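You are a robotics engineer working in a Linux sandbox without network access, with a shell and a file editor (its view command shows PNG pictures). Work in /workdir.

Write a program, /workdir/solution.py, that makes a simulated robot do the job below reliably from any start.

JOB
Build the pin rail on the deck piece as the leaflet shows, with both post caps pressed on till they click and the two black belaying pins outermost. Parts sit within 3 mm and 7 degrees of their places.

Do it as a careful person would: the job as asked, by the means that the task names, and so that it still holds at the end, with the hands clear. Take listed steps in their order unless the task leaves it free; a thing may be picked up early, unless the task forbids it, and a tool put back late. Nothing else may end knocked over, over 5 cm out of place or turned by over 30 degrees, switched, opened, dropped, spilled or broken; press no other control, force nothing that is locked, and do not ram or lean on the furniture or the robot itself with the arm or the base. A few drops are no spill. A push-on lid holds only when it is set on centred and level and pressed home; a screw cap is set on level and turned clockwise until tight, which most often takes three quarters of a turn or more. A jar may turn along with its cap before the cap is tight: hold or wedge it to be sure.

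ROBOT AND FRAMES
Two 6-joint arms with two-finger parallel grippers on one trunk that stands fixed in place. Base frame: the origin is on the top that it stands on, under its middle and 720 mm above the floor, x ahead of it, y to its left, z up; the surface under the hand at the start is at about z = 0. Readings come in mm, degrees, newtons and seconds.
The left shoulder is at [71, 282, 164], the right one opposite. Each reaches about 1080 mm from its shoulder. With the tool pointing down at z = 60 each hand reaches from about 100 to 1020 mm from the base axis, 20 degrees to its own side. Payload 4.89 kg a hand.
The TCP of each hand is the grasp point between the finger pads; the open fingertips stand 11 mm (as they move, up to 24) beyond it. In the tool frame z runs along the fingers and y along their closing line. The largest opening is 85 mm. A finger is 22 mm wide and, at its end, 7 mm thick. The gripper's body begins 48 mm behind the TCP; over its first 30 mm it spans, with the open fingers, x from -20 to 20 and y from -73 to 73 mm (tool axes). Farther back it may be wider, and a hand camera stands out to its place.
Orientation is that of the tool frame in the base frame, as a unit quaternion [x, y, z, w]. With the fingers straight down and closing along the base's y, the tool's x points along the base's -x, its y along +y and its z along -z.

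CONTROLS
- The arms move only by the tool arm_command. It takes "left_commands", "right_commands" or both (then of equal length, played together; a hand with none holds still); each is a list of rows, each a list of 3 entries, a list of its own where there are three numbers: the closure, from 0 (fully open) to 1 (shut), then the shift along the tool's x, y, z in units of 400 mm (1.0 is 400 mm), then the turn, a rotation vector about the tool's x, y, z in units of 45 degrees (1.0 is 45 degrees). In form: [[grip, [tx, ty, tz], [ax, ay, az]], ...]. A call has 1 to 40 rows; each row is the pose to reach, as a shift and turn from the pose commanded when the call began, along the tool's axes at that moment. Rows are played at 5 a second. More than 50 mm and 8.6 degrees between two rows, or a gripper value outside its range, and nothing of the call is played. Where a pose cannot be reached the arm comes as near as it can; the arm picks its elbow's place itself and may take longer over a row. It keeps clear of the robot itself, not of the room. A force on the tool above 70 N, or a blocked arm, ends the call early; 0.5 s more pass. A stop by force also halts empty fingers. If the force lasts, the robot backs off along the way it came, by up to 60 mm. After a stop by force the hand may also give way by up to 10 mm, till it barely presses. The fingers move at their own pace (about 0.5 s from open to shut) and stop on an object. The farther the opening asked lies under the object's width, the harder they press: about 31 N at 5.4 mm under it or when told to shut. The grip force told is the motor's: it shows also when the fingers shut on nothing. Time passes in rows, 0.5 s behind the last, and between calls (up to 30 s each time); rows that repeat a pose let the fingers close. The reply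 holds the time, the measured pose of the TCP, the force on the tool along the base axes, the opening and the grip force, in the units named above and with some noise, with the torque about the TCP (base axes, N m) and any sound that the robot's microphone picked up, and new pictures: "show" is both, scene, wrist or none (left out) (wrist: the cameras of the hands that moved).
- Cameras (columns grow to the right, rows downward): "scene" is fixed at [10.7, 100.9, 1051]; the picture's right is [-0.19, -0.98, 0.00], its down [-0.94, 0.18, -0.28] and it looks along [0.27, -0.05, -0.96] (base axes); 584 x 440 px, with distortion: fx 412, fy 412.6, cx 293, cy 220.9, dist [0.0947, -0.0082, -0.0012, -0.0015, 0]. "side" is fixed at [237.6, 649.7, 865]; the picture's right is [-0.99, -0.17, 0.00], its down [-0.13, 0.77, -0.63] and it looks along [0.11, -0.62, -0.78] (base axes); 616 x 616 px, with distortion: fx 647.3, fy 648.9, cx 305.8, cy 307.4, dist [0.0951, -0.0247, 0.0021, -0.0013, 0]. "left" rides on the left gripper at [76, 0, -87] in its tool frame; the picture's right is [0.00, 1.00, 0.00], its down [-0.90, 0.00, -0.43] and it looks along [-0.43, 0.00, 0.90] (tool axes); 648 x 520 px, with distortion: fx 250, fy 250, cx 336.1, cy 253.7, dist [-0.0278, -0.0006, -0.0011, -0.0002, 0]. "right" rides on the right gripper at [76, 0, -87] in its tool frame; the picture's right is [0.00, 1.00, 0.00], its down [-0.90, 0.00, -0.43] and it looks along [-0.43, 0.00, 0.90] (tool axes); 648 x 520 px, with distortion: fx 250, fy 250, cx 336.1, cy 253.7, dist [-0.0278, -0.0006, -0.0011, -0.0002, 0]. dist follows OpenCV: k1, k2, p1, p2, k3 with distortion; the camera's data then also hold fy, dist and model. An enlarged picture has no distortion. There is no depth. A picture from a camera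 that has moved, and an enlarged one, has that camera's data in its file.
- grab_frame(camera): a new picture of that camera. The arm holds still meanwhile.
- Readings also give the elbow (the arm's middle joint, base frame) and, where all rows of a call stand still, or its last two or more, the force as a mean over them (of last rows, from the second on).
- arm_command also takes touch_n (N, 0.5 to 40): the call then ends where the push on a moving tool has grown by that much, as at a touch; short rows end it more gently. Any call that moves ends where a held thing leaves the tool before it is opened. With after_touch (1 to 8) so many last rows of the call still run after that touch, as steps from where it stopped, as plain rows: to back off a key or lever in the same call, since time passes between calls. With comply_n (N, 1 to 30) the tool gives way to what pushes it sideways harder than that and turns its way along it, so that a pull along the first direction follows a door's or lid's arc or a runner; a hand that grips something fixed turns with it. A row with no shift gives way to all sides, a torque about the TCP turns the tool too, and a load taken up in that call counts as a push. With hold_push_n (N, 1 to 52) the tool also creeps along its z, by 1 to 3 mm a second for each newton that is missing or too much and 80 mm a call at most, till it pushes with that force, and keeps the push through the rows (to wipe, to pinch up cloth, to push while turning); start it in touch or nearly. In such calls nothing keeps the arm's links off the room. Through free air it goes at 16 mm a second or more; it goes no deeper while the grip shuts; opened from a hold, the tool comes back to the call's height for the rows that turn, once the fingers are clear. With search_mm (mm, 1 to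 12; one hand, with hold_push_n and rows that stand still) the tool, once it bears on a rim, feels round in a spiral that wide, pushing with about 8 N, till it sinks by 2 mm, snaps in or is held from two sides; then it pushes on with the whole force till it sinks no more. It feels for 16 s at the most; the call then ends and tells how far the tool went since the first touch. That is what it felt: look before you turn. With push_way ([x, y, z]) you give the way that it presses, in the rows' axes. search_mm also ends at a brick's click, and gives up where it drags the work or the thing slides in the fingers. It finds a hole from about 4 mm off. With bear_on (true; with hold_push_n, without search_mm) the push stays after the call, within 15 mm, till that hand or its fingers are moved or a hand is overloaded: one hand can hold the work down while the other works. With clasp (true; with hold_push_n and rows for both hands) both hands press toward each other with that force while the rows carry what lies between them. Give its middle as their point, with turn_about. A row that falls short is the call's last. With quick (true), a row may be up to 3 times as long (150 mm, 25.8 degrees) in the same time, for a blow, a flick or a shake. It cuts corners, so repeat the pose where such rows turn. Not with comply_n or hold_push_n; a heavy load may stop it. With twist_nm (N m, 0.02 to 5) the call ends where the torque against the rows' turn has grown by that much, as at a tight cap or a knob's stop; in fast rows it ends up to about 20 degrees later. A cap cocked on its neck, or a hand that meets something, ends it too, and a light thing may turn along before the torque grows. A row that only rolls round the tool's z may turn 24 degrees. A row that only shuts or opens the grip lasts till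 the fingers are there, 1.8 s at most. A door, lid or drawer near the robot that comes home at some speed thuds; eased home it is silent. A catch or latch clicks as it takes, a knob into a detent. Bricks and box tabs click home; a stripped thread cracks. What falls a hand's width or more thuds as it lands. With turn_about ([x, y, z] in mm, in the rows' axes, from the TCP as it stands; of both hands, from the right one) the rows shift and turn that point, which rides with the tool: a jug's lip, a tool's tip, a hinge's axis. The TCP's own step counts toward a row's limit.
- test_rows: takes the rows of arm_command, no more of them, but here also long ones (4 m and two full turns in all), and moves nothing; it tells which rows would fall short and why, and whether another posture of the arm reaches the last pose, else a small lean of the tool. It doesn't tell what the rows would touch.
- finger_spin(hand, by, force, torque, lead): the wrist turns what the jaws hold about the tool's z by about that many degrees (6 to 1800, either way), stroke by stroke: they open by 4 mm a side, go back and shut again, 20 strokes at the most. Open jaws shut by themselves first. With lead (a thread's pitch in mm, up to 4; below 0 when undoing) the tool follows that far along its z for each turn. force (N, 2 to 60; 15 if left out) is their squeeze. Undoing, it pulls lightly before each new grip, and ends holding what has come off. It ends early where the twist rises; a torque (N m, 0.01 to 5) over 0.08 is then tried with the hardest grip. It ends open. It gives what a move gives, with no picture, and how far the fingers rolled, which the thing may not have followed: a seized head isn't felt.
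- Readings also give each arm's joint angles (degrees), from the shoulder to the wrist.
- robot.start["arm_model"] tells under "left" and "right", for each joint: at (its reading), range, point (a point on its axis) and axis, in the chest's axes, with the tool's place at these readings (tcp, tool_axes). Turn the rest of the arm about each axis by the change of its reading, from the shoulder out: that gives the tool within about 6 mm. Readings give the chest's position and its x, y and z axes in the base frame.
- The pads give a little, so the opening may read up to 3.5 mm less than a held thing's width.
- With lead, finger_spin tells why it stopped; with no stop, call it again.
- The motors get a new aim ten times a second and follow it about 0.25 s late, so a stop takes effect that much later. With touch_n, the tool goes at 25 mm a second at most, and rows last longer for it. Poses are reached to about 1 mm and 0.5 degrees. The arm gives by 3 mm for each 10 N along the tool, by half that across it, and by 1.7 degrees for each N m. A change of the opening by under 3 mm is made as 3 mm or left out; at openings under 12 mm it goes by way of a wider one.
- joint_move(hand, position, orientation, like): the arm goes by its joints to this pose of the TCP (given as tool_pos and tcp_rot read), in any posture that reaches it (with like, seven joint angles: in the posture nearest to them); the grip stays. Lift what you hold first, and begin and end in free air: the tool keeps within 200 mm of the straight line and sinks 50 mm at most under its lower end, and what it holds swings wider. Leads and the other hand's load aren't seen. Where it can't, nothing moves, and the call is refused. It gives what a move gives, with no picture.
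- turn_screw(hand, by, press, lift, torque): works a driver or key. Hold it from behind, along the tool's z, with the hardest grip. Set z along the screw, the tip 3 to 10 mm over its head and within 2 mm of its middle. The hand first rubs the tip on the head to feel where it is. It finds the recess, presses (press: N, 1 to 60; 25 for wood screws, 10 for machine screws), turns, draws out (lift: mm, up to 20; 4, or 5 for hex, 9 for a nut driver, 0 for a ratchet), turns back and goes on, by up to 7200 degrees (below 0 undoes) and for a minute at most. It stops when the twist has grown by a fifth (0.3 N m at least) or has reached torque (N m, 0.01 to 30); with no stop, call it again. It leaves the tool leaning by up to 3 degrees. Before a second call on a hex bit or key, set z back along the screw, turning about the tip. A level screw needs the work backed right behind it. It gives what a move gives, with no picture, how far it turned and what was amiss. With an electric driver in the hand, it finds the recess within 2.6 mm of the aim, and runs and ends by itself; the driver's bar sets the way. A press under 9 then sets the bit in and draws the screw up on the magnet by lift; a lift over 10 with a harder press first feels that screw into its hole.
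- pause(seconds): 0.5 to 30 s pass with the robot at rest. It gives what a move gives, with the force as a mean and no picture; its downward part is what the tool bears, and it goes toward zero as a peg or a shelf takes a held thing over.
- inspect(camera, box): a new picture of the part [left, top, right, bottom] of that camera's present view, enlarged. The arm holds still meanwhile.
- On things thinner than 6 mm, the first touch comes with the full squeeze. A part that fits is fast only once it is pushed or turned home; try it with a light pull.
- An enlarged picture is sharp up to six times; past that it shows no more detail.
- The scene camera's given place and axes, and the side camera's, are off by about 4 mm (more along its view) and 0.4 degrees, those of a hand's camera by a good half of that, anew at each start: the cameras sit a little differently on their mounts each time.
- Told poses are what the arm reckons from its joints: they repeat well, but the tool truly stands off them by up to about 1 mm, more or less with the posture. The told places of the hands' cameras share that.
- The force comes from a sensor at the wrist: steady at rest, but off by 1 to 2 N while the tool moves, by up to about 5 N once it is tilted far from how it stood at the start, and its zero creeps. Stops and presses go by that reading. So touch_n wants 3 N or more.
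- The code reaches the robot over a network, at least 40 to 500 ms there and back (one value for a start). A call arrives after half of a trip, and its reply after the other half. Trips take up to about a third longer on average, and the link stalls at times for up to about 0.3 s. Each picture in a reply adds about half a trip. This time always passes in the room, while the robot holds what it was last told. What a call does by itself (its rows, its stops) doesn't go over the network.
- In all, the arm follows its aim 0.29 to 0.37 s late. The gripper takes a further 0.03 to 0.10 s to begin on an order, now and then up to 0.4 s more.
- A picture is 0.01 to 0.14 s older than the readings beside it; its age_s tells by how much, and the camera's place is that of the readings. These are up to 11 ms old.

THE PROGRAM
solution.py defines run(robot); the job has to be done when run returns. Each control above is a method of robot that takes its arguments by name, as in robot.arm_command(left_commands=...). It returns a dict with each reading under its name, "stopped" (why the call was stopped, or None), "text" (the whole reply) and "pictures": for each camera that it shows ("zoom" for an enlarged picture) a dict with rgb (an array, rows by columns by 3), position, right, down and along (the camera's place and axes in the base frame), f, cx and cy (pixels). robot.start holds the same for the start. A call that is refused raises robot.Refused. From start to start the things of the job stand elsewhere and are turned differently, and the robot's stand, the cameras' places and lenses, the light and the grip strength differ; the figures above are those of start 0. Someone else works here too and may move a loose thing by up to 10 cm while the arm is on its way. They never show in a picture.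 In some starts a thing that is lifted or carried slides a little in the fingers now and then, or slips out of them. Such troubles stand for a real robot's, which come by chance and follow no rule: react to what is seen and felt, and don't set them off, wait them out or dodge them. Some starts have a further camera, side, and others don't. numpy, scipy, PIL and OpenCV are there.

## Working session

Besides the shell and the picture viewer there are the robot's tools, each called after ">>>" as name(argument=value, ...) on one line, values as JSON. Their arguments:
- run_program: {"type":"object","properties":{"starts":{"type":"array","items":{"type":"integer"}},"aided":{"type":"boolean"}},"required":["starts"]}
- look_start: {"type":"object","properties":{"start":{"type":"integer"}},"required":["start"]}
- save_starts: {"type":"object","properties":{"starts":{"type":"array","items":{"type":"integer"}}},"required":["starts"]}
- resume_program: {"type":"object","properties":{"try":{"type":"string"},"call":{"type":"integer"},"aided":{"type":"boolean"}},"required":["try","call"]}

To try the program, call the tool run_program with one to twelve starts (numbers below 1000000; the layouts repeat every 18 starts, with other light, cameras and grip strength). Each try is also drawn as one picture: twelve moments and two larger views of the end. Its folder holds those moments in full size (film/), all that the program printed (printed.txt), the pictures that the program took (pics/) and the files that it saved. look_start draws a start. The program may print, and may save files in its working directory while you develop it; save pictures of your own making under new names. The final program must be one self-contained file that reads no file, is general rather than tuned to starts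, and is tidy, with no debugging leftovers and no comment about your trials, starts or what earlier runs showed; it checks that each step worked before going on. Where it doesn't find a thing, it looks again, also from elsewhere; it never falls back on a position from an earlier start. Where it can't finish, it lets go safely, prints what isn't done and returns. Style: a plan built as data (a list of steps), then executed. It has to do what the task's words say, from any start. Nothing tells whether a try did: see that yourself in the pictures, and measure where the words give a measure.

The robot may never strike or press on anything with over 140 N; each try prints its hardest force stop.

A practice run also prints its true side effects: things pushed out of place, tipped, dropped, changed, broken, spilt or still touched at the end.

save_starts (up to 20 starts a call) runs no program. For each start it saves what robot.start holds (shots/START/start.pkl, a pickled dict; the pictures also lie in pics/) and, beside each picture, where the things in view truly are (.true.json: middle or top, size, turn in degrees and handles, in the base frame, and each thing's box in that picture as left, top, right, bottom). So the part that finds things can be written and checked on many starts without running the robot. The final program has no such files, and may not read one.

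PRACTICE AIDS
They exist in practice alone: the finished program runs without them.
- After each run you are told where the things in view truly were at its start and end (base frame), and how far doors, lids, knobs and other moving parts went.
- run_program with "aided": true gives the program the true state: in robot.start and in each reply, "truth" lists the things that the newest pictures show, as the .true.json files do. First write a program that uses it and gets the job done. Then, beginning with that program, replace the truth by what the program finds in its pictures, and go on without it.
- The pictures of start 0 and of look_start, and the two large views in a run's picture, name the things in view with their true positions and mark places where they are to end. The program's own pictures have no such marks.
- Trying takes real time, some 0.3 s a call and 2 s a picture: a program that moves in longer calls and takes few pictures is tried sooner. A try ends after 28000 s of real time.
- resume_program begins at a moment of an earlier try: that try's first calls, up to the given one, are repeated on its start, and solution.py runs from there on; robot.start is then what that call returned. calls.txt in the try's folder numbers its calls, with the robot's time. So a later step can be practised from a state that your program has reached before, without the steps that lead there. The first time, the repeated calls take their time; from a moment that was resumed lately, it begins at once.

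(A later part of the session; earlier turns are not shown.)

View /workdir/tmp/m.jpg

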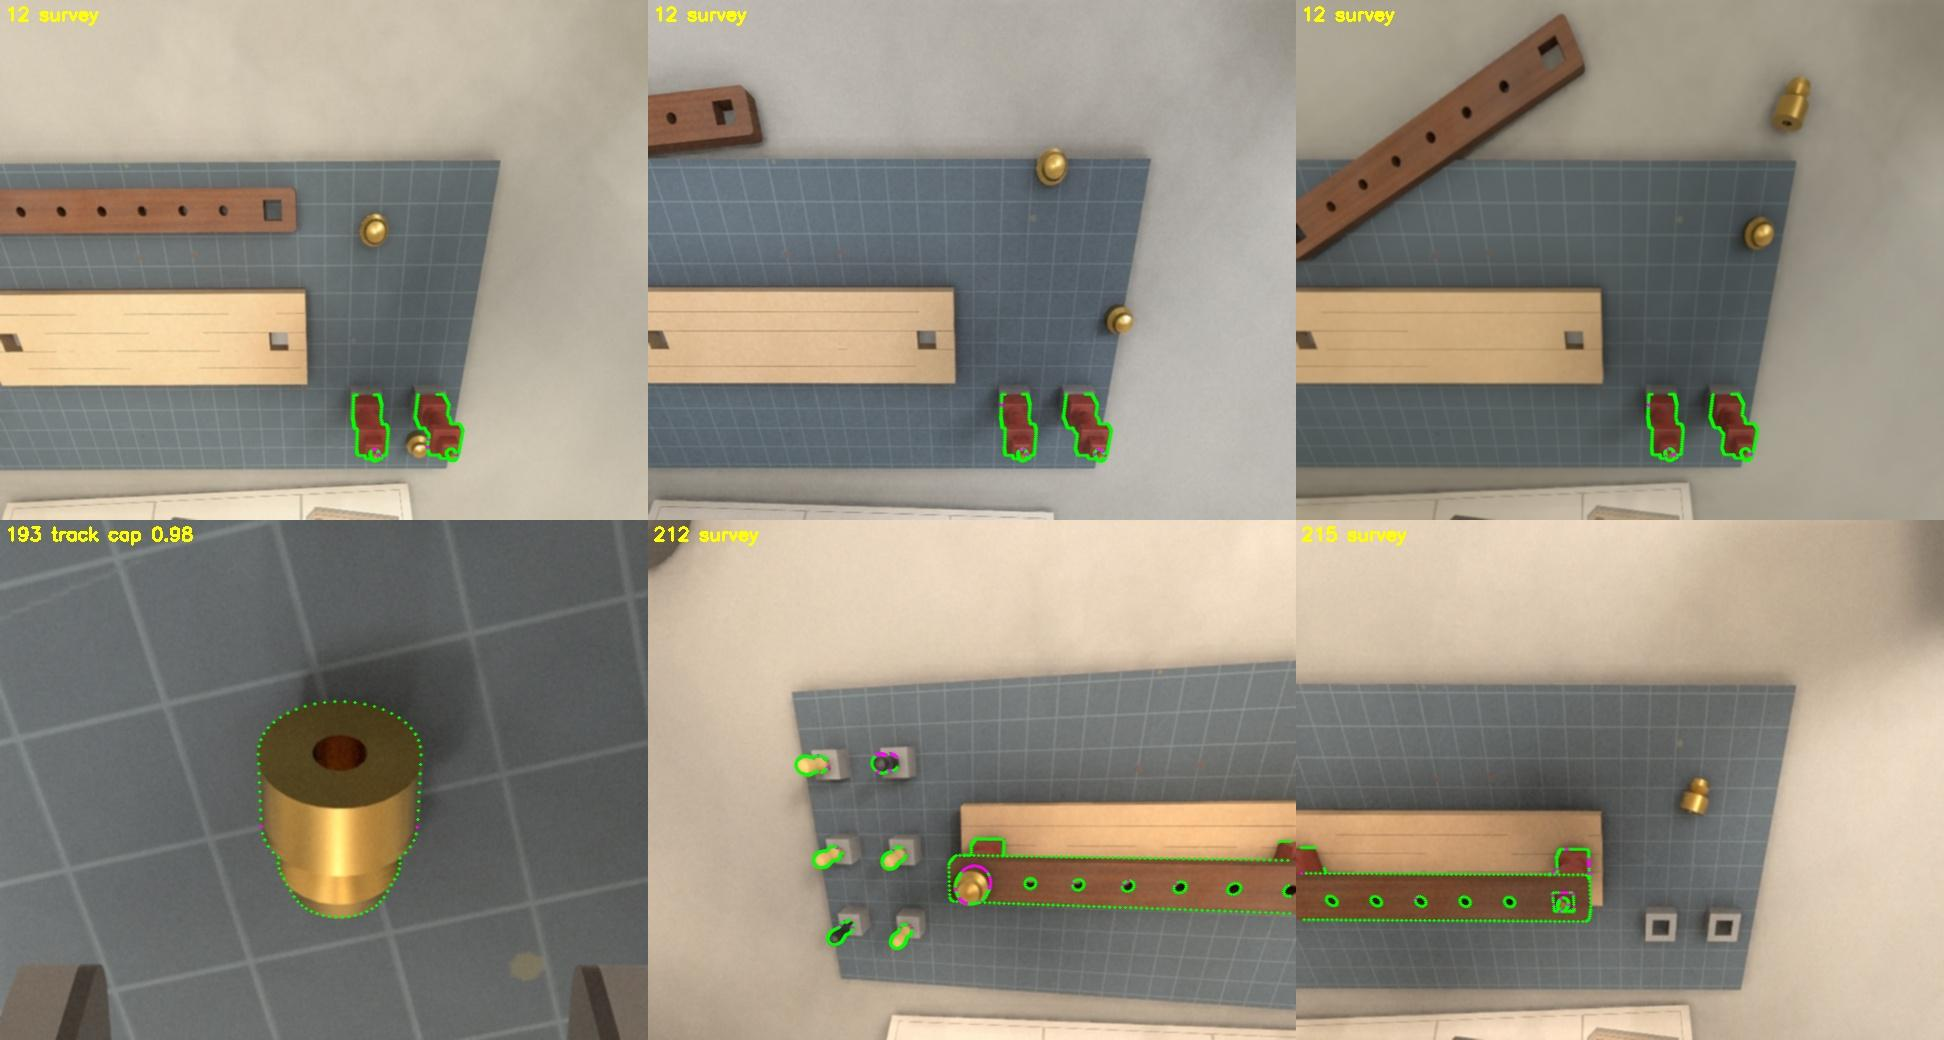

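```bash
cd /workdir && ls && wc -l src/*.py
```

```text
base.py
build.sh
debug.py
dev.py
ed.py
ex1.py
ex2.py
ex3.py
ex4.py
ex5.py
mont.py
offl.py
pics
runs
shots
solution.py
src
start0
tmp
  211 src/a_geometry.py
  118 src/b_models.py
  350 src/c_vision.py
  177 src/d_arm.py
  254 src/e_bench.py
  445 src/f_job.py
 1555 total
```

```bash
cd /workdir && cat src/a_geometry.py src/b_models.py
```

```text
"""Builds the pin rail: two posts, the rail, two pressed-on caps and six belaying pins.

The parts are known by shape and colour. Their outlines are fitted to the pictures of
the hand cameras, and every move is checked against the model of the bench that results.
Lengths are in mm and angles in degrees; a pose is a 4 x 4 matrix in the base frame.
"""
from collections import namedtuple
from contextlib import suppress
from functools import lru_cache
from itertools import islice, product

import cv2
import numpy as np
from numpy.linalg import inv, norm
from scipy.optimize import minimize
from scipy.spatial import ConvexHull
from scipy.spatial.transform import Rotation

# ---------------------------------------------------------------- geometry

UP = np.array([0.0, 0.0, 1.0])


def shift(x=0.0, y=0.0, z=0.0):
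    pose = np.eye(4)
    pose[:3, 3] = x, y, z
    return pose


def turn(x=0.0, y=0.0, z=0.0):
    """The pose that turns by a rotation vector."""
    pose = np.eye(4)
    pose[:3, :3] = cv2.Rodrigues(np.radians([x, y, z]))[0]
    return pose


def turn_of(pose):
    return Rotation.from_matrix(pose[:3, :3]).as_rotvec(degrees=True)


def carry(pose, points):
    return np.asarray(points) @ pose[:3, :3].T + pose[:3, 3]


def placed(pose, point):
    """The same orientation at another point."""
    return shift(*(point - pose[:3, 3])) @ pose


def raised(pose, height):
    return shift(z=height) @ pose


def nudged(pose, frame, step):
    """The pose after a shift (step[:3]) and a turn (step[3:]) in the axes of a frame."""
    return frame @ shift(*step[:3]) @ turn(*step[3:]) @ inv(frame) @ pose


def unit(vectors):
    return vectors / (norm(vectors, axis=-1, keepdims=True) + 1e-12)


def dot(a, b):
    return (a * b).sum(-1)


def angle(a, b):
    return np.degrees(np.arccos(np.clip(unit(a) @ unit(b), -1, 1)))


def swing(a, b):
    """The smallest turn that takes direction a to direction b."""
    return turn(*unit(np.cross(a, b)) * angle(a, b))


def apart(a, b):
    """The distance and the angle between two poses."""
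    return norm(a[:3, 3] - b[:3, 3]), norm(turn_of(inv(a) @ b))


def between(a, b, share):
    """The pose that lies a share of the straight way from one pose to another."""
    return shift(*(b - a)[:3, 3] * share) @ a @ turn(*turn_of(inv(a) @ b) * share)


def box(xs, ys, zs):
    return np.array(list(product(xs, ys, zs)), float)


def square(half, z):
    return np.array([[half, half, z], [-half, half, z], [-half, -half, z], [half, -half, z]], float)


def circle(radius, z, sides=24):
    arc = np.arange(sides) * 2 * np.pi / sides
    return np.stack([radius * np.cos(arc), radius * np.sin(arc), np.full(sides, float(z))], 1)


def lathe(ring, *profiles):
    """One convex piece for each profile of (radius, z) pairs."""
    return [np.vstack([ring(*level) for level in profile]) for profile in profiles]


def swept(points, offsets):
    return (points[:, None] + np.asarray(offsets, float)).reshape(-1, 3)


class Solid:
    """A union of convex pieces of one colour, with sample points along its edges.

    Holes are rings of points, anticlockwise as seen from outside, drawn on a face.
    """

    def __init__(self, pieces, colour=None, spacing=1.5, holes=()):
        self.pieces, self.colour = pieces, colour
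        self.corners = np.vstack(pieces)
        self.splits = np.cumsum([len(piece) for piece in pieces])[:-1]
        self.low, self.high = self.corners.min(0), self.corners.max(0)
        planes, edges = [], []
        for piece in pieces:
            hull = ConvexHull(piece)
            normals = hull.equations[:, :3]
            planes.append(np.unique(hull.equations.round(5), axis=0))
            for face, k in product(range(len(normals)), range(3)):
                other = hull.neighbors[face, k]
                if face < other and normals[face] @ normals[other] < 0.9999:
                    a, b = piece[np.delete(hull.simplices[face], k)]
                    edges.append((a, b, normals[face], normals[other], False))
        for ring in holes:
            normal = unit(np.cross(ring[1] - ring[0], ring[2] - ring[1]))
            for a, b in zip(ring, np.roll(ring, -1, 0)):
                edges.append((a, b, normal, unit(np.cross(normal, b - a)), True))
        self.planes = np.vstack(planes)
        self.firsts = np.cumsum([0] + [len(group) for group in planes[:-1]])
        samples = []
        for a, b, one, two, rim in edges:
            count = int(np.ceil(norm(b - a) / (1.5 if rim else spacing)))
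            samples += [(a + (b - a) * (k + 0.5) / count, unit(b - a), one, two, rim)
                        for k in range(count)]
        self.points, self.tangents, self.one, self.two, self.rim = map(np.array, zip(*samples))

    def distance(self, points, reach):
        """The distance of each point from the solid, negative inside, and at most reach."""
        result = np.full(len(points), float(reach))
        near = ((points > self.low - reach) & (points < self.high + reach)).all(1)
        if near.any():
            heights = points[near] @ self.planes[:, :3].T + self.planes[:, 3]
            result[near] = np.maximum.reduceat(heights, self.firsts, 1).min(1)
        return np.minimum(result, reach)

    def entry(self, eye, points):
        """The share of the way from the eye to each point at which the solid is entered."""
        slopes = (points - eye) @ self.planes[:, :3].T + 1e-12
        shares = -(self.planes[:, :3] @ eye + self.planes[:, 3]) / slopes
        first = np.maximum.reduceat(np.where(slopes < 0, shares, -np.inf), self.firsts, 1)
        last = np.minimum.reduceat(np.where(slopes > 0, shares, np.inf), self.firsts, 1)
        return np.where((first < last) & (first > 0), first, np.inf).min(1)

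    def outline(self, eye):
        """Points on the outline and on the rims of holes, and the way out at each."""
        rays = unit(self.points - eye)
        one, two = dot(self.one, rays), dot(self.two, rays)
        keep = np.where(self.rim, one < -0.3, one * two < 0)
        points, rim = self.points[keep], self.rim[keep]
        out = unit(np.cross(self.tangents[keep], rays[keep]))
        out *= np.sign(dot(out, self.two[keep] + self.one[keep] * ~rim[:, None]))[:, None]
        free = rim | np.isinf(self.entry(eye, points + 0.1 * out))
        return points[free], out[free], rim[free]


class Body:
    """Solids at a pose; a part of the kit also has a kind."""

    def __init__(self, solids, pose=np.eye(4), kind=None):
        self.solids, self.pose, self.kind = solids, pose, kind
        self.corners = np.vstack([solid.corners for solid in solids])
        self.middle = (self.corners.min(0) + self.corners.max(0)) / 2
        self.radius = norm(self.corners - self.middle, axis=1).max()

    @property
    def centre(self):
        return carry(self.pose, self.middle)

    @property
    def extent(self):
        return carry(self.pose, self.corners)

    def at(self, pose):
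        return Body(self.solids, pose, self.kind)

    def distance(self, points, reach):
        local = carry(inv(self.pose), points)
        return np.min([solid.distance(local, reach) for solid in self.solids], 0)

    def hides(self, eye, points):
        back = inv(self.pose)
        eye, points = carry(back, eye), carry(back, points)
        return np.min([solid.entry(eye, points) for solid in self.solids], 0) < 0.99

    def meets(self, other, margin):
        """Whether two bodies come nearer to each other than the margin."""
        mine, theirs = self.extent, other.extent
        if max((mine.min(0) - theirs.max(0)).max(), (theirs.min(0) - mine.max(0)).max()) > margin:
            return False
        for a, b in ((self, other), (other, self)):
            points = np.vstack([a.corners] + [solid.points for solid in a.solids])
            if b.distance(carry(a.pose, points), margin).min() < margin:
                return True
        return False


# ---------------------------------------------------------------- the kit and the robot

BOARD_TOP = 9.0
DECK_ON_BOARD = shift(x=-10, z=26)
MORTISES = (-104, 104)
PIN_HOLES = (-70, -42, -14, 14, 42, 70)
POST_HOLDERS = [(50, 175), (50, 230)]
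PIN_HOLDERS = list(product((-75, -10, 55), (-175, -230)))
CAP_HEIGHT = 24.4


def block(half, low, high, bevel=0.6):
    """A square block with eased edges."""
    inner = (bevel - half, half - bevel)
    return swept(box(inner, inner, (low + bevel, high - bevel)),
                 np.vstack([np.eye(3), -np.eye(3)]) * bevel)


def post_solids():
    blocks = [block(11, 15, 36), block(11, 70, 80)]
    tenons = lathe(square, [(5.5, 0), (7, 1.5), (7, 15)], [(6, 80), (6, 92.5), (4.5, 94)])
    turning = lathe(circle, [(10, 36), (7, 40)], [(7, 40), (10.5, 50), (7, 66)], [(7, 66), (10, 70)])
    stud = lathe(circle, [(3, 94), (3, 100.5), (1.8, 102.2)])
    return [Solid(blocks + tenons + turning, "red"), Solid(stud, "brass", 0.8)]


def rail_solids():
    """The rail lies along z; its holes run along x."""
    faces = [turn(y=90), turn(y=-90)]
    bar = carry(faces[0], swept(box((-117, 117), (-10, 10), (-7, 7)), circle(3, 0, 12)))
    holes = [square(6.35, 7) + (at, 0, 0) for at in MORTISES]
    holes += [circle(3.3, 7, 16) + (at, 0, 0) for at in PIN_HOLES]
    return [Solid([bar], "brown", 3, [carry(face, ring) for face in faces for ring in holes])]


def cap_solids():
    return [Solid(lathe(circle, [(10, 0), (10, 12), (6, 14.4)],
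                        [(6, 14.4), (8, 18.4), (6.5, 22.4), (2, CAP_HEIGHT)]), "brass")]


def pin_solids(colour):
    return [Solid(lathe(circle, [(1.4, 0), (3, 3), (3, 32)], [(5.5, 32), (5.5, 34), (3.8, 37)],
                        [(3.8, 37), (6, 53), (4.8, 59), (1.8, 61)]), colour)]


# A kind of part has its long axis along z.
#   width: between the fingers       spins: turns about z that leave it the same
#   ends: turns that leave it the same end for end
#   grips: where along z it may be held, and depth: how far from the fingertips
#   entry: how far above its seat it first touches, and slack: how far it may be let go above it
#   push: the force in N that ends its descent        holders: where the board may keep it
Kind = namedtuple("Kind", "name solids width spins ends grips depth entry slack push holders")
ROUND = range(0, 360, 30)
POST = Kind("post", post_solids(), 22, (0, 90, 180, 270), (0,), (75,), 19, 15, 2, 12, POST_HOLDERS)
RAIL = Kind("rail", rail_solids(), 26, (0, 180), (0, 180), (0, 12, -12, 25, -25, 38, -38, 55, -55),
            5, 22, 2, 8, [])
CAP = Kind("cap", cap_solids(), 20, ROUND, (0,), (6, 9), 4, 8, 4, 6, [])
WOODEN_PIN = Kind("wooden pin", pin_solids("yellow"), 12, ROUND, (0,), (52,), 15, 32, 15, 5,
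                  PIN_HOLDERS)
BLACK_PIN = WOODEN_PIN._replace(name="black pin", solids=pin_solids("black"))

BOARD = [Solid([box((-125, 125), (-260, 260), (-0.5, 0))], "blue", 8),
         Solid([box((-125, 125), (-260, 260), (-BOARD_TOP, -0.5))]
               + [swept(square(13, 0), [(x, y, 0), (x, y, 12)]) for x, y in POST_HOLDERS]
               + [swept(square(10, 0), [(x, y, 0), (x, y, 22)]) for x, y in PIN_HOLDERS], None, 5)]
DECK = [Solid([box((-35, 35), (-125, 125), (-16, 0))], "tan", 3,
              [square(7.2, 0) + (0, at, 0) for at in MORTISES]),
        Solid([box((-35, 35), (-125, 125), (-26, -16))], None, 5)]
SHEET = np.array([[-96, -210, 3], [-96, 210, 3], [56, 210, 265], [56, -210, 265]], float)
LEAFLET = [Solid([np.vstack([SHEET, box((-96, 97), (-210, 210), (0,))])], None, 10)]
TRUNK = [Solid(lathe(circle, [(52, 0), (52, 80)])
               + [box((-100, 78), (-32, 32), (75, 115)),
                  swept(square(22, 0), [(-12, 0, 110), (-130, 0, 620)])], None, 8)]

OPEN = 85
DOWN = turn(y=180)
LINK_RADIUS = 60
RIGHT_WALL = -515


def room(front, right):
    """The bench top, and the nearest that the walls of its corner can be."""
    across, along, high = (-900, 900), (-400, 1200), (0, 900)
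    return [Body([Solid([slab], None, 400)]) for slab in (
        box(along, across, (-200, 0)), box((front, front + 400), across, high),
        box(along, (right - 400, right), high))]


def fingertip(gap):
    """How far the fingertips stand beyond the TCP at an opening."""
    return np.sqrt(57.15 ** 2 - (gap / 2 - 5.2) ** 2) - 32.8


def pads(gap):
    """The two finger plates as they look, with their rounded tips."""
    tip, rounding = fingertip(gap), carry(turn(x=90), circle(5, 0))
    faces = (gap / 2, gap / 2 + 6.5)
    plate = np.vstack([swept(box((-6, 6), faces, (tip - 5,)), rounding),
                       box((-11, 11), faces, (tip - 37.5,))])
    return [Solid([plate, plate * (1, -1, 1)], "finger", 1.0)]


@lru_cache(maxsize=None)
def gripper(gap):
    """The room that the hand takes up: the finger plates, and the rest."""
    tip, y = fingertip(gap), gap / 2
    plate = box((-11, 11), (y, y + 7), (tip - 38, tip))
    finger = [box((-9, 9), (y + 6, y + 14), (tip - 40, tip - 5)),
              np.vstack([box((-20, 20), (y + 2, y + 14), (tip - 37,)),
                         box((-20, 20), (y + 31,), (tip - 42,)),
                         box((-20, 20), (8, 62 + y / 4), (tip - 84, tip - 102))])]
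    rest = [box((-20, 20), (-20, 20), (-85, -48)), box((-58, 0), (-19, 19), (-124, -83)),
            np.vstack([circle(40, -78, 12), circle(40, -170, 12)]),
            box((38, 101), (-17, 17), (-130, -85))]
    return [Solid([plate, plate * (1, -1, 1)], None, 2.5),
            Solid(finger + [piece * (1, -1, 1) for piece in finger] + rest, None, 5)]
```

```bash
cd /workdir && cat src/c_vision.py
```

```text
# ---------------------------------------------------------------- seeing

# A colour is a test on log(red / green), log(green / blue) and brightness beside the deck's.
COLOURS = {
    "blue": lambda u, v, light: u + 0.5 * v < -0.07,
    "tan": lambda u, v, light: (u > 0.1) & (u < 0.4) & (v > 0.2) & (v < 0.6) & (light > 0.35),
    "red": lambda u, v, light: (u > 0.4) & (u > 2.1 * v),
    "brown": lambda u, v, light: (u > 0.27) & (u > 0.95 * v + 0.03) & (u < 3.2 * v),
    "brass": lambda u, v, light: (v > 1.6 * u + 0.24) | (v > np.maximum(0.62, 1.4 * u)),
    "yellow": lambda u, v, light: (v > 0.42) & (v > 1.5 * u + 0.14) & (v < 1.0) & (u > 0.05),
    "black": lambda u, v, light: ((light < 0.5) & (u > -0.08) & (u < 0.33)
                                  & (v < 0.5 * u + 0.01)) | (light < 0.1),
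    "finger": lambda u, v, light: (light < 0.7) & (abs(u - 0.07) < 0.14) & (v < 0.2),
}
LOOKALIKE = {"red": "brown", "brown": "red", "brass": "yellow", "yellow": "brass", "black": "black"}
BOARD_HUE = np.array([-0.15, -0.09])
DECK_HUE = np.array([0.21, 0.31])
CELL = 4
FINE = (1.5, 1, 0.5, 0.5)
WIDE = (4, 3) + FINE
FOUND = 0.55

Palette = namedtuple("Palette", "board gain light")
Blob = namedtuple("Blob", "likeness spot seeds")


class Freedom:
    """How far things that move as one may be off: shifts and turns in the axes of a frame."""

    def __init__(self, frame, *spread):
        self.frame, self.spread = frame, np.array(spread, float)


def hues(rgb):
    logs = np.log(rgb + 4.0)
    return logs[..., :2] - logs[..., 1:]


def camera_pose(picture):
    pose = shift(*picture["position"])
    axes = np.transpose([picture[key] for key in ("right", "down", "along")])
    pose[:3, :3] = Rotation.from_matrix(axes).as_matrix()
    return pose


def lens_matrix(picture):
    return np.array([[picture["f"], 0, picture["cx"] - 0.5],
                     [0, picture.get("fy", picture["f"]), picture["cy"] - 0.5], [0, 0, 1]])


class View:
    """A picture without distortion, its camera, and the bodies that may block its sight."""

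    def __init__(self, picture, mount=np.eye(4), palette=None, blockers=()):
        self.palette, self.blockers = palette, list(blockers)
        self.pose = camera_pose(picture) @ mount
        self.lens = lens_matrix(picture)
        rgb = np.float32(picture["rgb"])
        if picture.get("dist") is not None:
            rgb = cv2.undistort(rgb, self.lens, np.asarray(picture["dist"], float))
        self.rgb = cv2.GaussianBlur(rgb, (0, 0), 0.8)
        self.size = np.array(rgb.shape[1::-1])
        self.masks = {}

    @property
    def eye(self):
        return self.pose[:3, 3]

    def pixels(self, points):
        seen = (points - self.eye) @ self.pose[:3, :3] @ self.lens.T
        return seen[..., :2] / np.maximum(seen[..., 2:], 1.0)

    def on_level(self, pixels, height):
        rays = np.insert(np.float64(pixels), 2, 1, -1) @ inv(self.lens).T @ self.pose[:3, :3].T
        return self.eye + rays * (height - self.eye[2]) / np.minimum(rays[..., 2:], -1e-3)

    def grain(self, points):
        """The width of a pixel at each point."""
        return np.maximum((points - self.eye) @ self.pose[:3, 2], 1.0) / self.lens[0, 0]

    def sample(self, image, points):
        pixels = np.float32(self.pixels(points))
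        return cv2.remap(image, pixels, None, cv2.INTER_LINEAR, borderMode=cv2.BORDER_REPLICATE)

    def shows(self, points, body=None):
        """Which points lie in the picture with nothing but the given body before them."""
        pixels = self.pixels(points)
        shown = ((pixels > 4) & (pixels < self.size - 5)).all(1)
        rays = unit(points - self.eye)
        for blocker in self.blockers:
            near = shown & (norm(np.cross(rays, blocker.centre - self.eye), axis=1) < blocker.radius)
            if blocker is not body and near.any():
                shown[near] = ~blocker.hides(self.eye, points[near])
        return shown

    def read_palette(self, deck):
        """Takes this camera's colour cast from the deck and the board beside it."""
        along = range(-80, 81, 10)
        patches = box(range(-24, 25, 4), along, (0,)), box((-80, -65, 65, 80), along, (-26,))
        samples = []
        for points in (carry(deck.pose, patch) for patch in patches):
            samples.append(np.median(self.sample(self.rgb, points[None, self.shows(points)])[0], 0))
        tan, blue = hues(np.array(samples))
        self.palette = Palette(blue, norm(DECK_HUE - BOARD_HUE) / norm(tan - blue), samples[0][1])
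        return self.palette

    def mask(self, colour):
        if colour not in self.masks:
            hue = (hues(self.rgb) - self.palette.board) * self.palette.gain + BOARD_HUE
            light = self.rgb[..., 1] / self.palette.light
            self.masks[colour] = np.float32(COLOURS[colour](hue[..., 0], hue[..., 1], light))
        return self.masks[colour]

    def cells(self, height):
        """Where the middles of the coarse picture's cells meet a level."""
        columns, rows = (np.arange(count) * CELL + (CELL - 1) / 2 for count in self.size // CELL)
        return self.on_level(np.stack(np.meshgrid(columns, rows), -1), height)

    def silhouette(self, solid, pose):
        canvas = np.zeros(self.size[::-1] // CELL, np.uint8)
        corners = carry(pose, solid.corners)
        if ((corners - self.eye) @ self.pose[:3, 2]).min() > 1:
            pixels = np.int32(np.clip((self.pixels(corners) + 0.5) / CELL - 0.5, -3e3, 3e3) * 16)
            for piece in np.split(pixels, solid.splits):
                cv2.fillConvexPoly(canvas, cv2.convexHull(piece), 1, cv2.LINE_8, 4)
        return canvas > 0

    def evidence(self, body):
        """A coarse picture: 1 where it has a body's colour, -1 where not, 0 where it can't tell."""
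        colour = body.solids[0].colour
        cells = self.cells(min(body.centre[2], self.eye[2] - 10))
        whole = self.mask(colour)[:cells.shape[0] * CELL, :cells.shape[1] * CELL]
        votes = 2 * cv2.resize(whole, cells.shape[1::-1], interpolation=cv2.INTER_AREA) - 1
        for other in self.blockers:
            for solid in other.solids:
                if other is not body and solid.colour in (colour, LOOKALIKE[colour]):
                    taken = cv2.dilate(np.uint8(self.silhouette(solid, other.pose)), None)
                    votes[(taken > 0) & (votes > 0)] = 0
        return votes * self.shows(cells.reshape(-1, 3), body).reshape(votes.shape)


def find_edges(view, body, solid, reach):
    """Outline points of a solid, the way out at each, and how far out the picture has its edge.

    The distance is NaN where the picture shows no edge within reach.
    """
    points, out, rim = solid.outline(carry(inv(body.pose), view.eye))
    points, out = carry(body.pose, points), out @ body.pose[:3, :3].T
    keep = view.shows(points + 0.5 * out, body) & ~(rim & (reach > max(FINE)))
    others = [other for other in body.solids if other is not solid]
    if others and keep.any():
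        keep[keep] = ~Body(others, body.pose).hides(view.eye, (points + 0.3 * out)[keep])
    points, out, rim = points[keep], out[keep], rim[keep]
    if len(points) == 0:
        return points, out, np.zeros(0)
    grain = view.grain(points)
    count = int(np.clip(reach / np.median(grain), 3, 30)) + 3
    ticks = np.arange(-count, count + 1)
    pitch = np.maximum(grain, reach / 30)
    across = points[:, None] + (pitch[:, None] * ticks)[..., None] * out[:, None]
    rgb = view.sample(view.rgb, across)
    member = view.sample(view.mask(solid.colour), across)
    slope = norm(np.gradient(rgb, axis=1), axis=2)
    strength = slope / (rgb.mean(2) + 25)
    before, after = np.roll(slope, 1, 1), np.roll(slope, -1, 1)
    inside = (np.roll(member, 2, 1) + np.roll(member, 3, 1)) / 2
    outside = (np.roll(member, -2, 1) + np.roll(member, -3, 1)) / 2 * ~rim[:, None]
    merit = (np.minimum(strength, 0.12) * (0.15 + inside) * (1.3 - outside)
             * np.exp(-(ticks / count) ** 2) * (abs(ticks) <= count - 3)
             * ((slope >= before) & (slope > after) & (strength > 0.04)))
    best = np.arange(len(points)), merit.argmax(1)
    peak = (after - before)[best] / (2 * (2 * slope - before - after)[best] + 1e-9)
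    return points, out, np.where(merit[best] > 0, (ticks[best[1]] + peak) * pitch, np.nan)


def levers(frame, points, out):
    """How far each point moves along its direction for a step in a frame."""
    moments = np.radians(np.cross(points - frame[:3, 3], out))
    return np.hstack([out @ frame[:3, :3], moments @ frame[:3, :3]])


def fit(sights, free, reaches=WIDE):
    """Moves bodies and cameras until the outlines lie on the edges in the pictures.

    Sights are (view, body) pairs; free gives the freedom of each body or view that may move.
    Returns the share of the visible outline that then lies on an edge.
    """
    starts = {thing: thing.pose for thing in free}
    slots = {freedom: slice(6 * k, 6 * k + 6)
             for k, freedom in enumerate(dict.fromkeys(free.values()))}
    stiffness = 1 / np.concatenate([freedom.spread for freedom in slots]) ** 2
    state = np.zeros(len(stiffness))
    for reach in reaches:
        rows, gaps, grains = [], [], []
        for view, body in sights:
            for solid in (solid for solid in body.solids if solid.colour):
                points, out, gap = find_edges(view, body, solid, reach)
                row = np.zeros((len(points), len(state)))
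                for thing, sign in ((body, 1), (view, -1)):
                    if thing in free:
                        row[:, slots[free[thing]]] = sign * levers(free[thing].frame, points, out)
                rows.append(row)
                gaps.append(gap)
                grains.append(view.grain(points))
        rows, gaps = np.vstack(rows), np.concatenate(gaps)
        noise = np.hypot(0.12, 0.5 * np.concatenate(grains))
        found, gaps = np.isfinite(gaps), np.nan_to_num(gaps)
        step = np.zeros(len(state))
        for slack in (1, 0.5, 0.25, 0.1, 0.1):
            misses = (gaps - rows @ step) / np.maximum(noise, slack * reach)
            weighted = rows.T * found / (1 + misses ** 2) / (2 * noise) ** 2
            step = np.linalg.solve(weighted @ rows + np.diag(stiffness),
                                   weighted @ gaps - stiffness * state)
        state += step
        for thing, start in starts.items():
            thing.pose = nudged(start, free[thing].frame, state[slots[free[thing]]])
    return (found & (abs(gaps - rows @ step) < 2.5 * noise)).sum() / max(len(gaps), 15)


def filled(views, body):
    """The share of what should be seen of a body that has its colour."""
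    solid = body.solids[0]
    points = carry(body.pose, solid.points * (0.7, 0.7, 1))
    samples = np.concatenate([view.sample(view.mask(solid.colour), points[None])[0]
                              [view.shows(points, body)] for view in views])
    return samples.sum() / max(len(samples), 15)


def match(views, body, freedom, reaches=WIDE):
    """Fits a body to the pictures and tells how well they bear it out, from 0 to 1."""
    poses = [view.pose for view in views]
    play = {view: Freedom(shift(*body.centre), 0.4, 0.4, 0.4, 0.1, 0.1, 0.1) for view in views[1:]}
    share = fit([(view, body) for view in views], {body: freedom, **play}, reaches)
    share *= min(1, filled(views, body) / 0.5)
    for view, pose in zip(views, poses):
        view.pose = pose
    return share


def overlap(evidence, body, pose):
    return sum(votes[view.silhouette(body.solids[0], pose)].sum() for view, votes in evidence.items())


def cover(evidence, body, freedom):
    """Moves a body until its silhouettes cover its colour as well as they can."""
    def moved(step):
        return nudged(body.pose, freedom.frame, step * freedom.spread)

    scale = sum(view.silhouette(body.solids[0], body.pose).sum() for view in evidence) + 1
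    for size in (1.0, -0.4):
        simplex = np.vstack([np.zeros(6), size * np.eye(6)])
        best = minimize(lambda step: 0.001 * step @ step - overlap(evidence, body, moved(step)) / scale,
                        simplex[0], method="Nelder-Mead",
                        options={"initial_simplex": simplex, "maxfev": 120})
        body.pose = moved(best.x)


def track(view, body, freedom):
    """Finds a body near where it is thought to be, and tells how sure that is."""
    start = body.pose
    first = match([view], body, freedom), body.pose
    if first[0] > 0.85:
        return first[0]
    body.pose = start
    cover({view: view.evidence(body)}, body, freedom)
    second = match([view], body, freedom, FINE) - 0.05, body.pose
    sureness, body.pose = max(first, second, key=lambda result: result[0])
    return sureness


def blobs(view, kind, height=20):
    """Patches that may be a part of this kind, each with the ways in which it may rest there."""
    part = Body(kind.solids, kind=kind)
    part.pose = shift(z=height - part.middle[2])
    votes, cells = view.evidence(part), view.cells(height)
    count, labels = cv2.connectedComponents(cv2.dilate(np.uint8(votes > 0), None))
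    side = kind.width * np.ptp(part.corners[:, 2])
    for label in range(1, count):
        patch = (labels == label) & (votes > 0)
        spot = cells[patch].mean(0)
        if 0.12 < patch.sum() * (CELL * view.grain(spot)) ** 2 / side < 2.5:
            x, y = np.linalg.eigh(np.cov(cells[patch][:, :2].T))[1][:, 1]
            seeds = [turn(z=np.degrees(np.arctan2(y, x)) + more) @ turn(y=90)
                     for more in range(0, 360, 45)]
            seeds = [seed @ shift(*-part.middle) for seed in [np.eye(4)] + seeds]
            best = max(overlap({view: votes}, part, shift(*spot) @ seed) for seed in seeds)
            yield Blob(best / patch.sum(), spot, seeds)


def locate(views, kind, near):
    """The part of this kind that two pictures show near a point, or None."""
    meetings = []
    for one, two in product(*(blobs(view, kind, near[2]) for view in views)):
        a, b = unit(one.spot - views[0].eye), unit(two.spot - views[1].eye)
        along, _, miss = np.linalg.solve(np.transpose([a, -b, unit(np.cross(a, b))]),
                                         two.spot - one.spot)
        spot = one.spot + along * a
        if -30 < spot[2] < 160:
            meetings.append((abs(miss) + 0.1 * norm(spot - near), spot, one.seeds))
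    for _, spot, seeds in sorted(meetings, key=lambda meeting: meeting[0])[:3]:
        upright, *lying = (shift(*spot) @ seed for seed in seeds)
        part = Body(kind.solids, upright, kind)
        evidence = {view: view.evidence(part) for view in views}
        lying.sort(key=lambda pose: -overlap(evidence, part, pose))
        results = []
        for part.pose, lean in [(upright, 1)] + [(pose, 8) for pose in lying[:3]]:
            cover(evidence, part, Freedom(placed(part.pose, spot), 4, 4, 4, lean, lean, 1))
            rough = part.pose
            for spin in (0,) if kind.spins is ROUND else range(0, kind.spins[1], 15):
                part.pose = rough @ turn(z=spin)
                frame = placed(part.pose, part.centre)
                sureness = match(views, part, Freedom(frame, 3, 3, 3, lean / 2, lean / 2, 6))
                if sureness > FOUND:
                    results.append((sureness ** 2 * overlap(evidence, part, part.pose), part.pose))
        if results:
            return part.at(max(results, key=lambda result: result[0])[1])
    return None


def find_board(view):
    """The board's pose: a blue field with the tan deck on it, as seen from above."""
    grid = box(range(-100, 900, 5), range(-600, 600, 5), (BOARD_TOP,)).reshape(200, -1, 3)
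    redness = hues(view.sample(view.rgb, grid))[..., 0]
    redness = np.clip(redness - np.median(redness[20:140, 30:-30]), -0.12, 0.12)
    patch = box(range(-290, 291, 5), range(-290, 291, 5), (0,)).reshape(117, 117, 3)
    results = []
    for yaw in range(-90, 90, 3):
        x, y = abs(carry(turn(z=-yaw), patch)[..., :2]).transpose(2, 0, 1)
        template = np.float32(3.0 * ((x < 35) & (y < 125)) - ((x < 125) & (y < 260)))
        _, score, _, (column, row) = cv2.minMaxLoc(cv2.filter2D(redness, -1, template))
        results.append((score, shift(*grid[row, column]) @ turn(z=yaw)))
    return max(results, key=lambda result: result[0])[1]


def find_leaflet(view, board):
    """The leaflet's pose: where a sheet of its size is brighter than what lies round it."""
    ends = np.roll(SHEET, -1, 0)
    rim = np.concatenate(np.linspace(SHEET, ends, 18)[1:-1])
    inward = np.tile(unit(np.roll(ends - SHEET, -1, 0)), (16, 1)) * 4
    tones = np.log(view.rgb.sum(2) + 30)
    spots = box(range(180, 420, 4), range(-240, 241, 4), (0,)) + (*board.pose[:2, 3], 0)
    results = []
    for yaw in np.arange(-21, 22, 1.5):
        inner, outer = (view.sample(tones, spots[:, None] + carry(turn(z=yaw), rim + side * inward))
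                        for side in (1, -1))
        scores = np.clip(inner - outer, -0.03, 0.12).mean(1)
        results.append((scores.max(), shift(*spots[scores.argmax()]) @ turn(z=yaw)))
    return max(results, key=lambda result: result[0])
```

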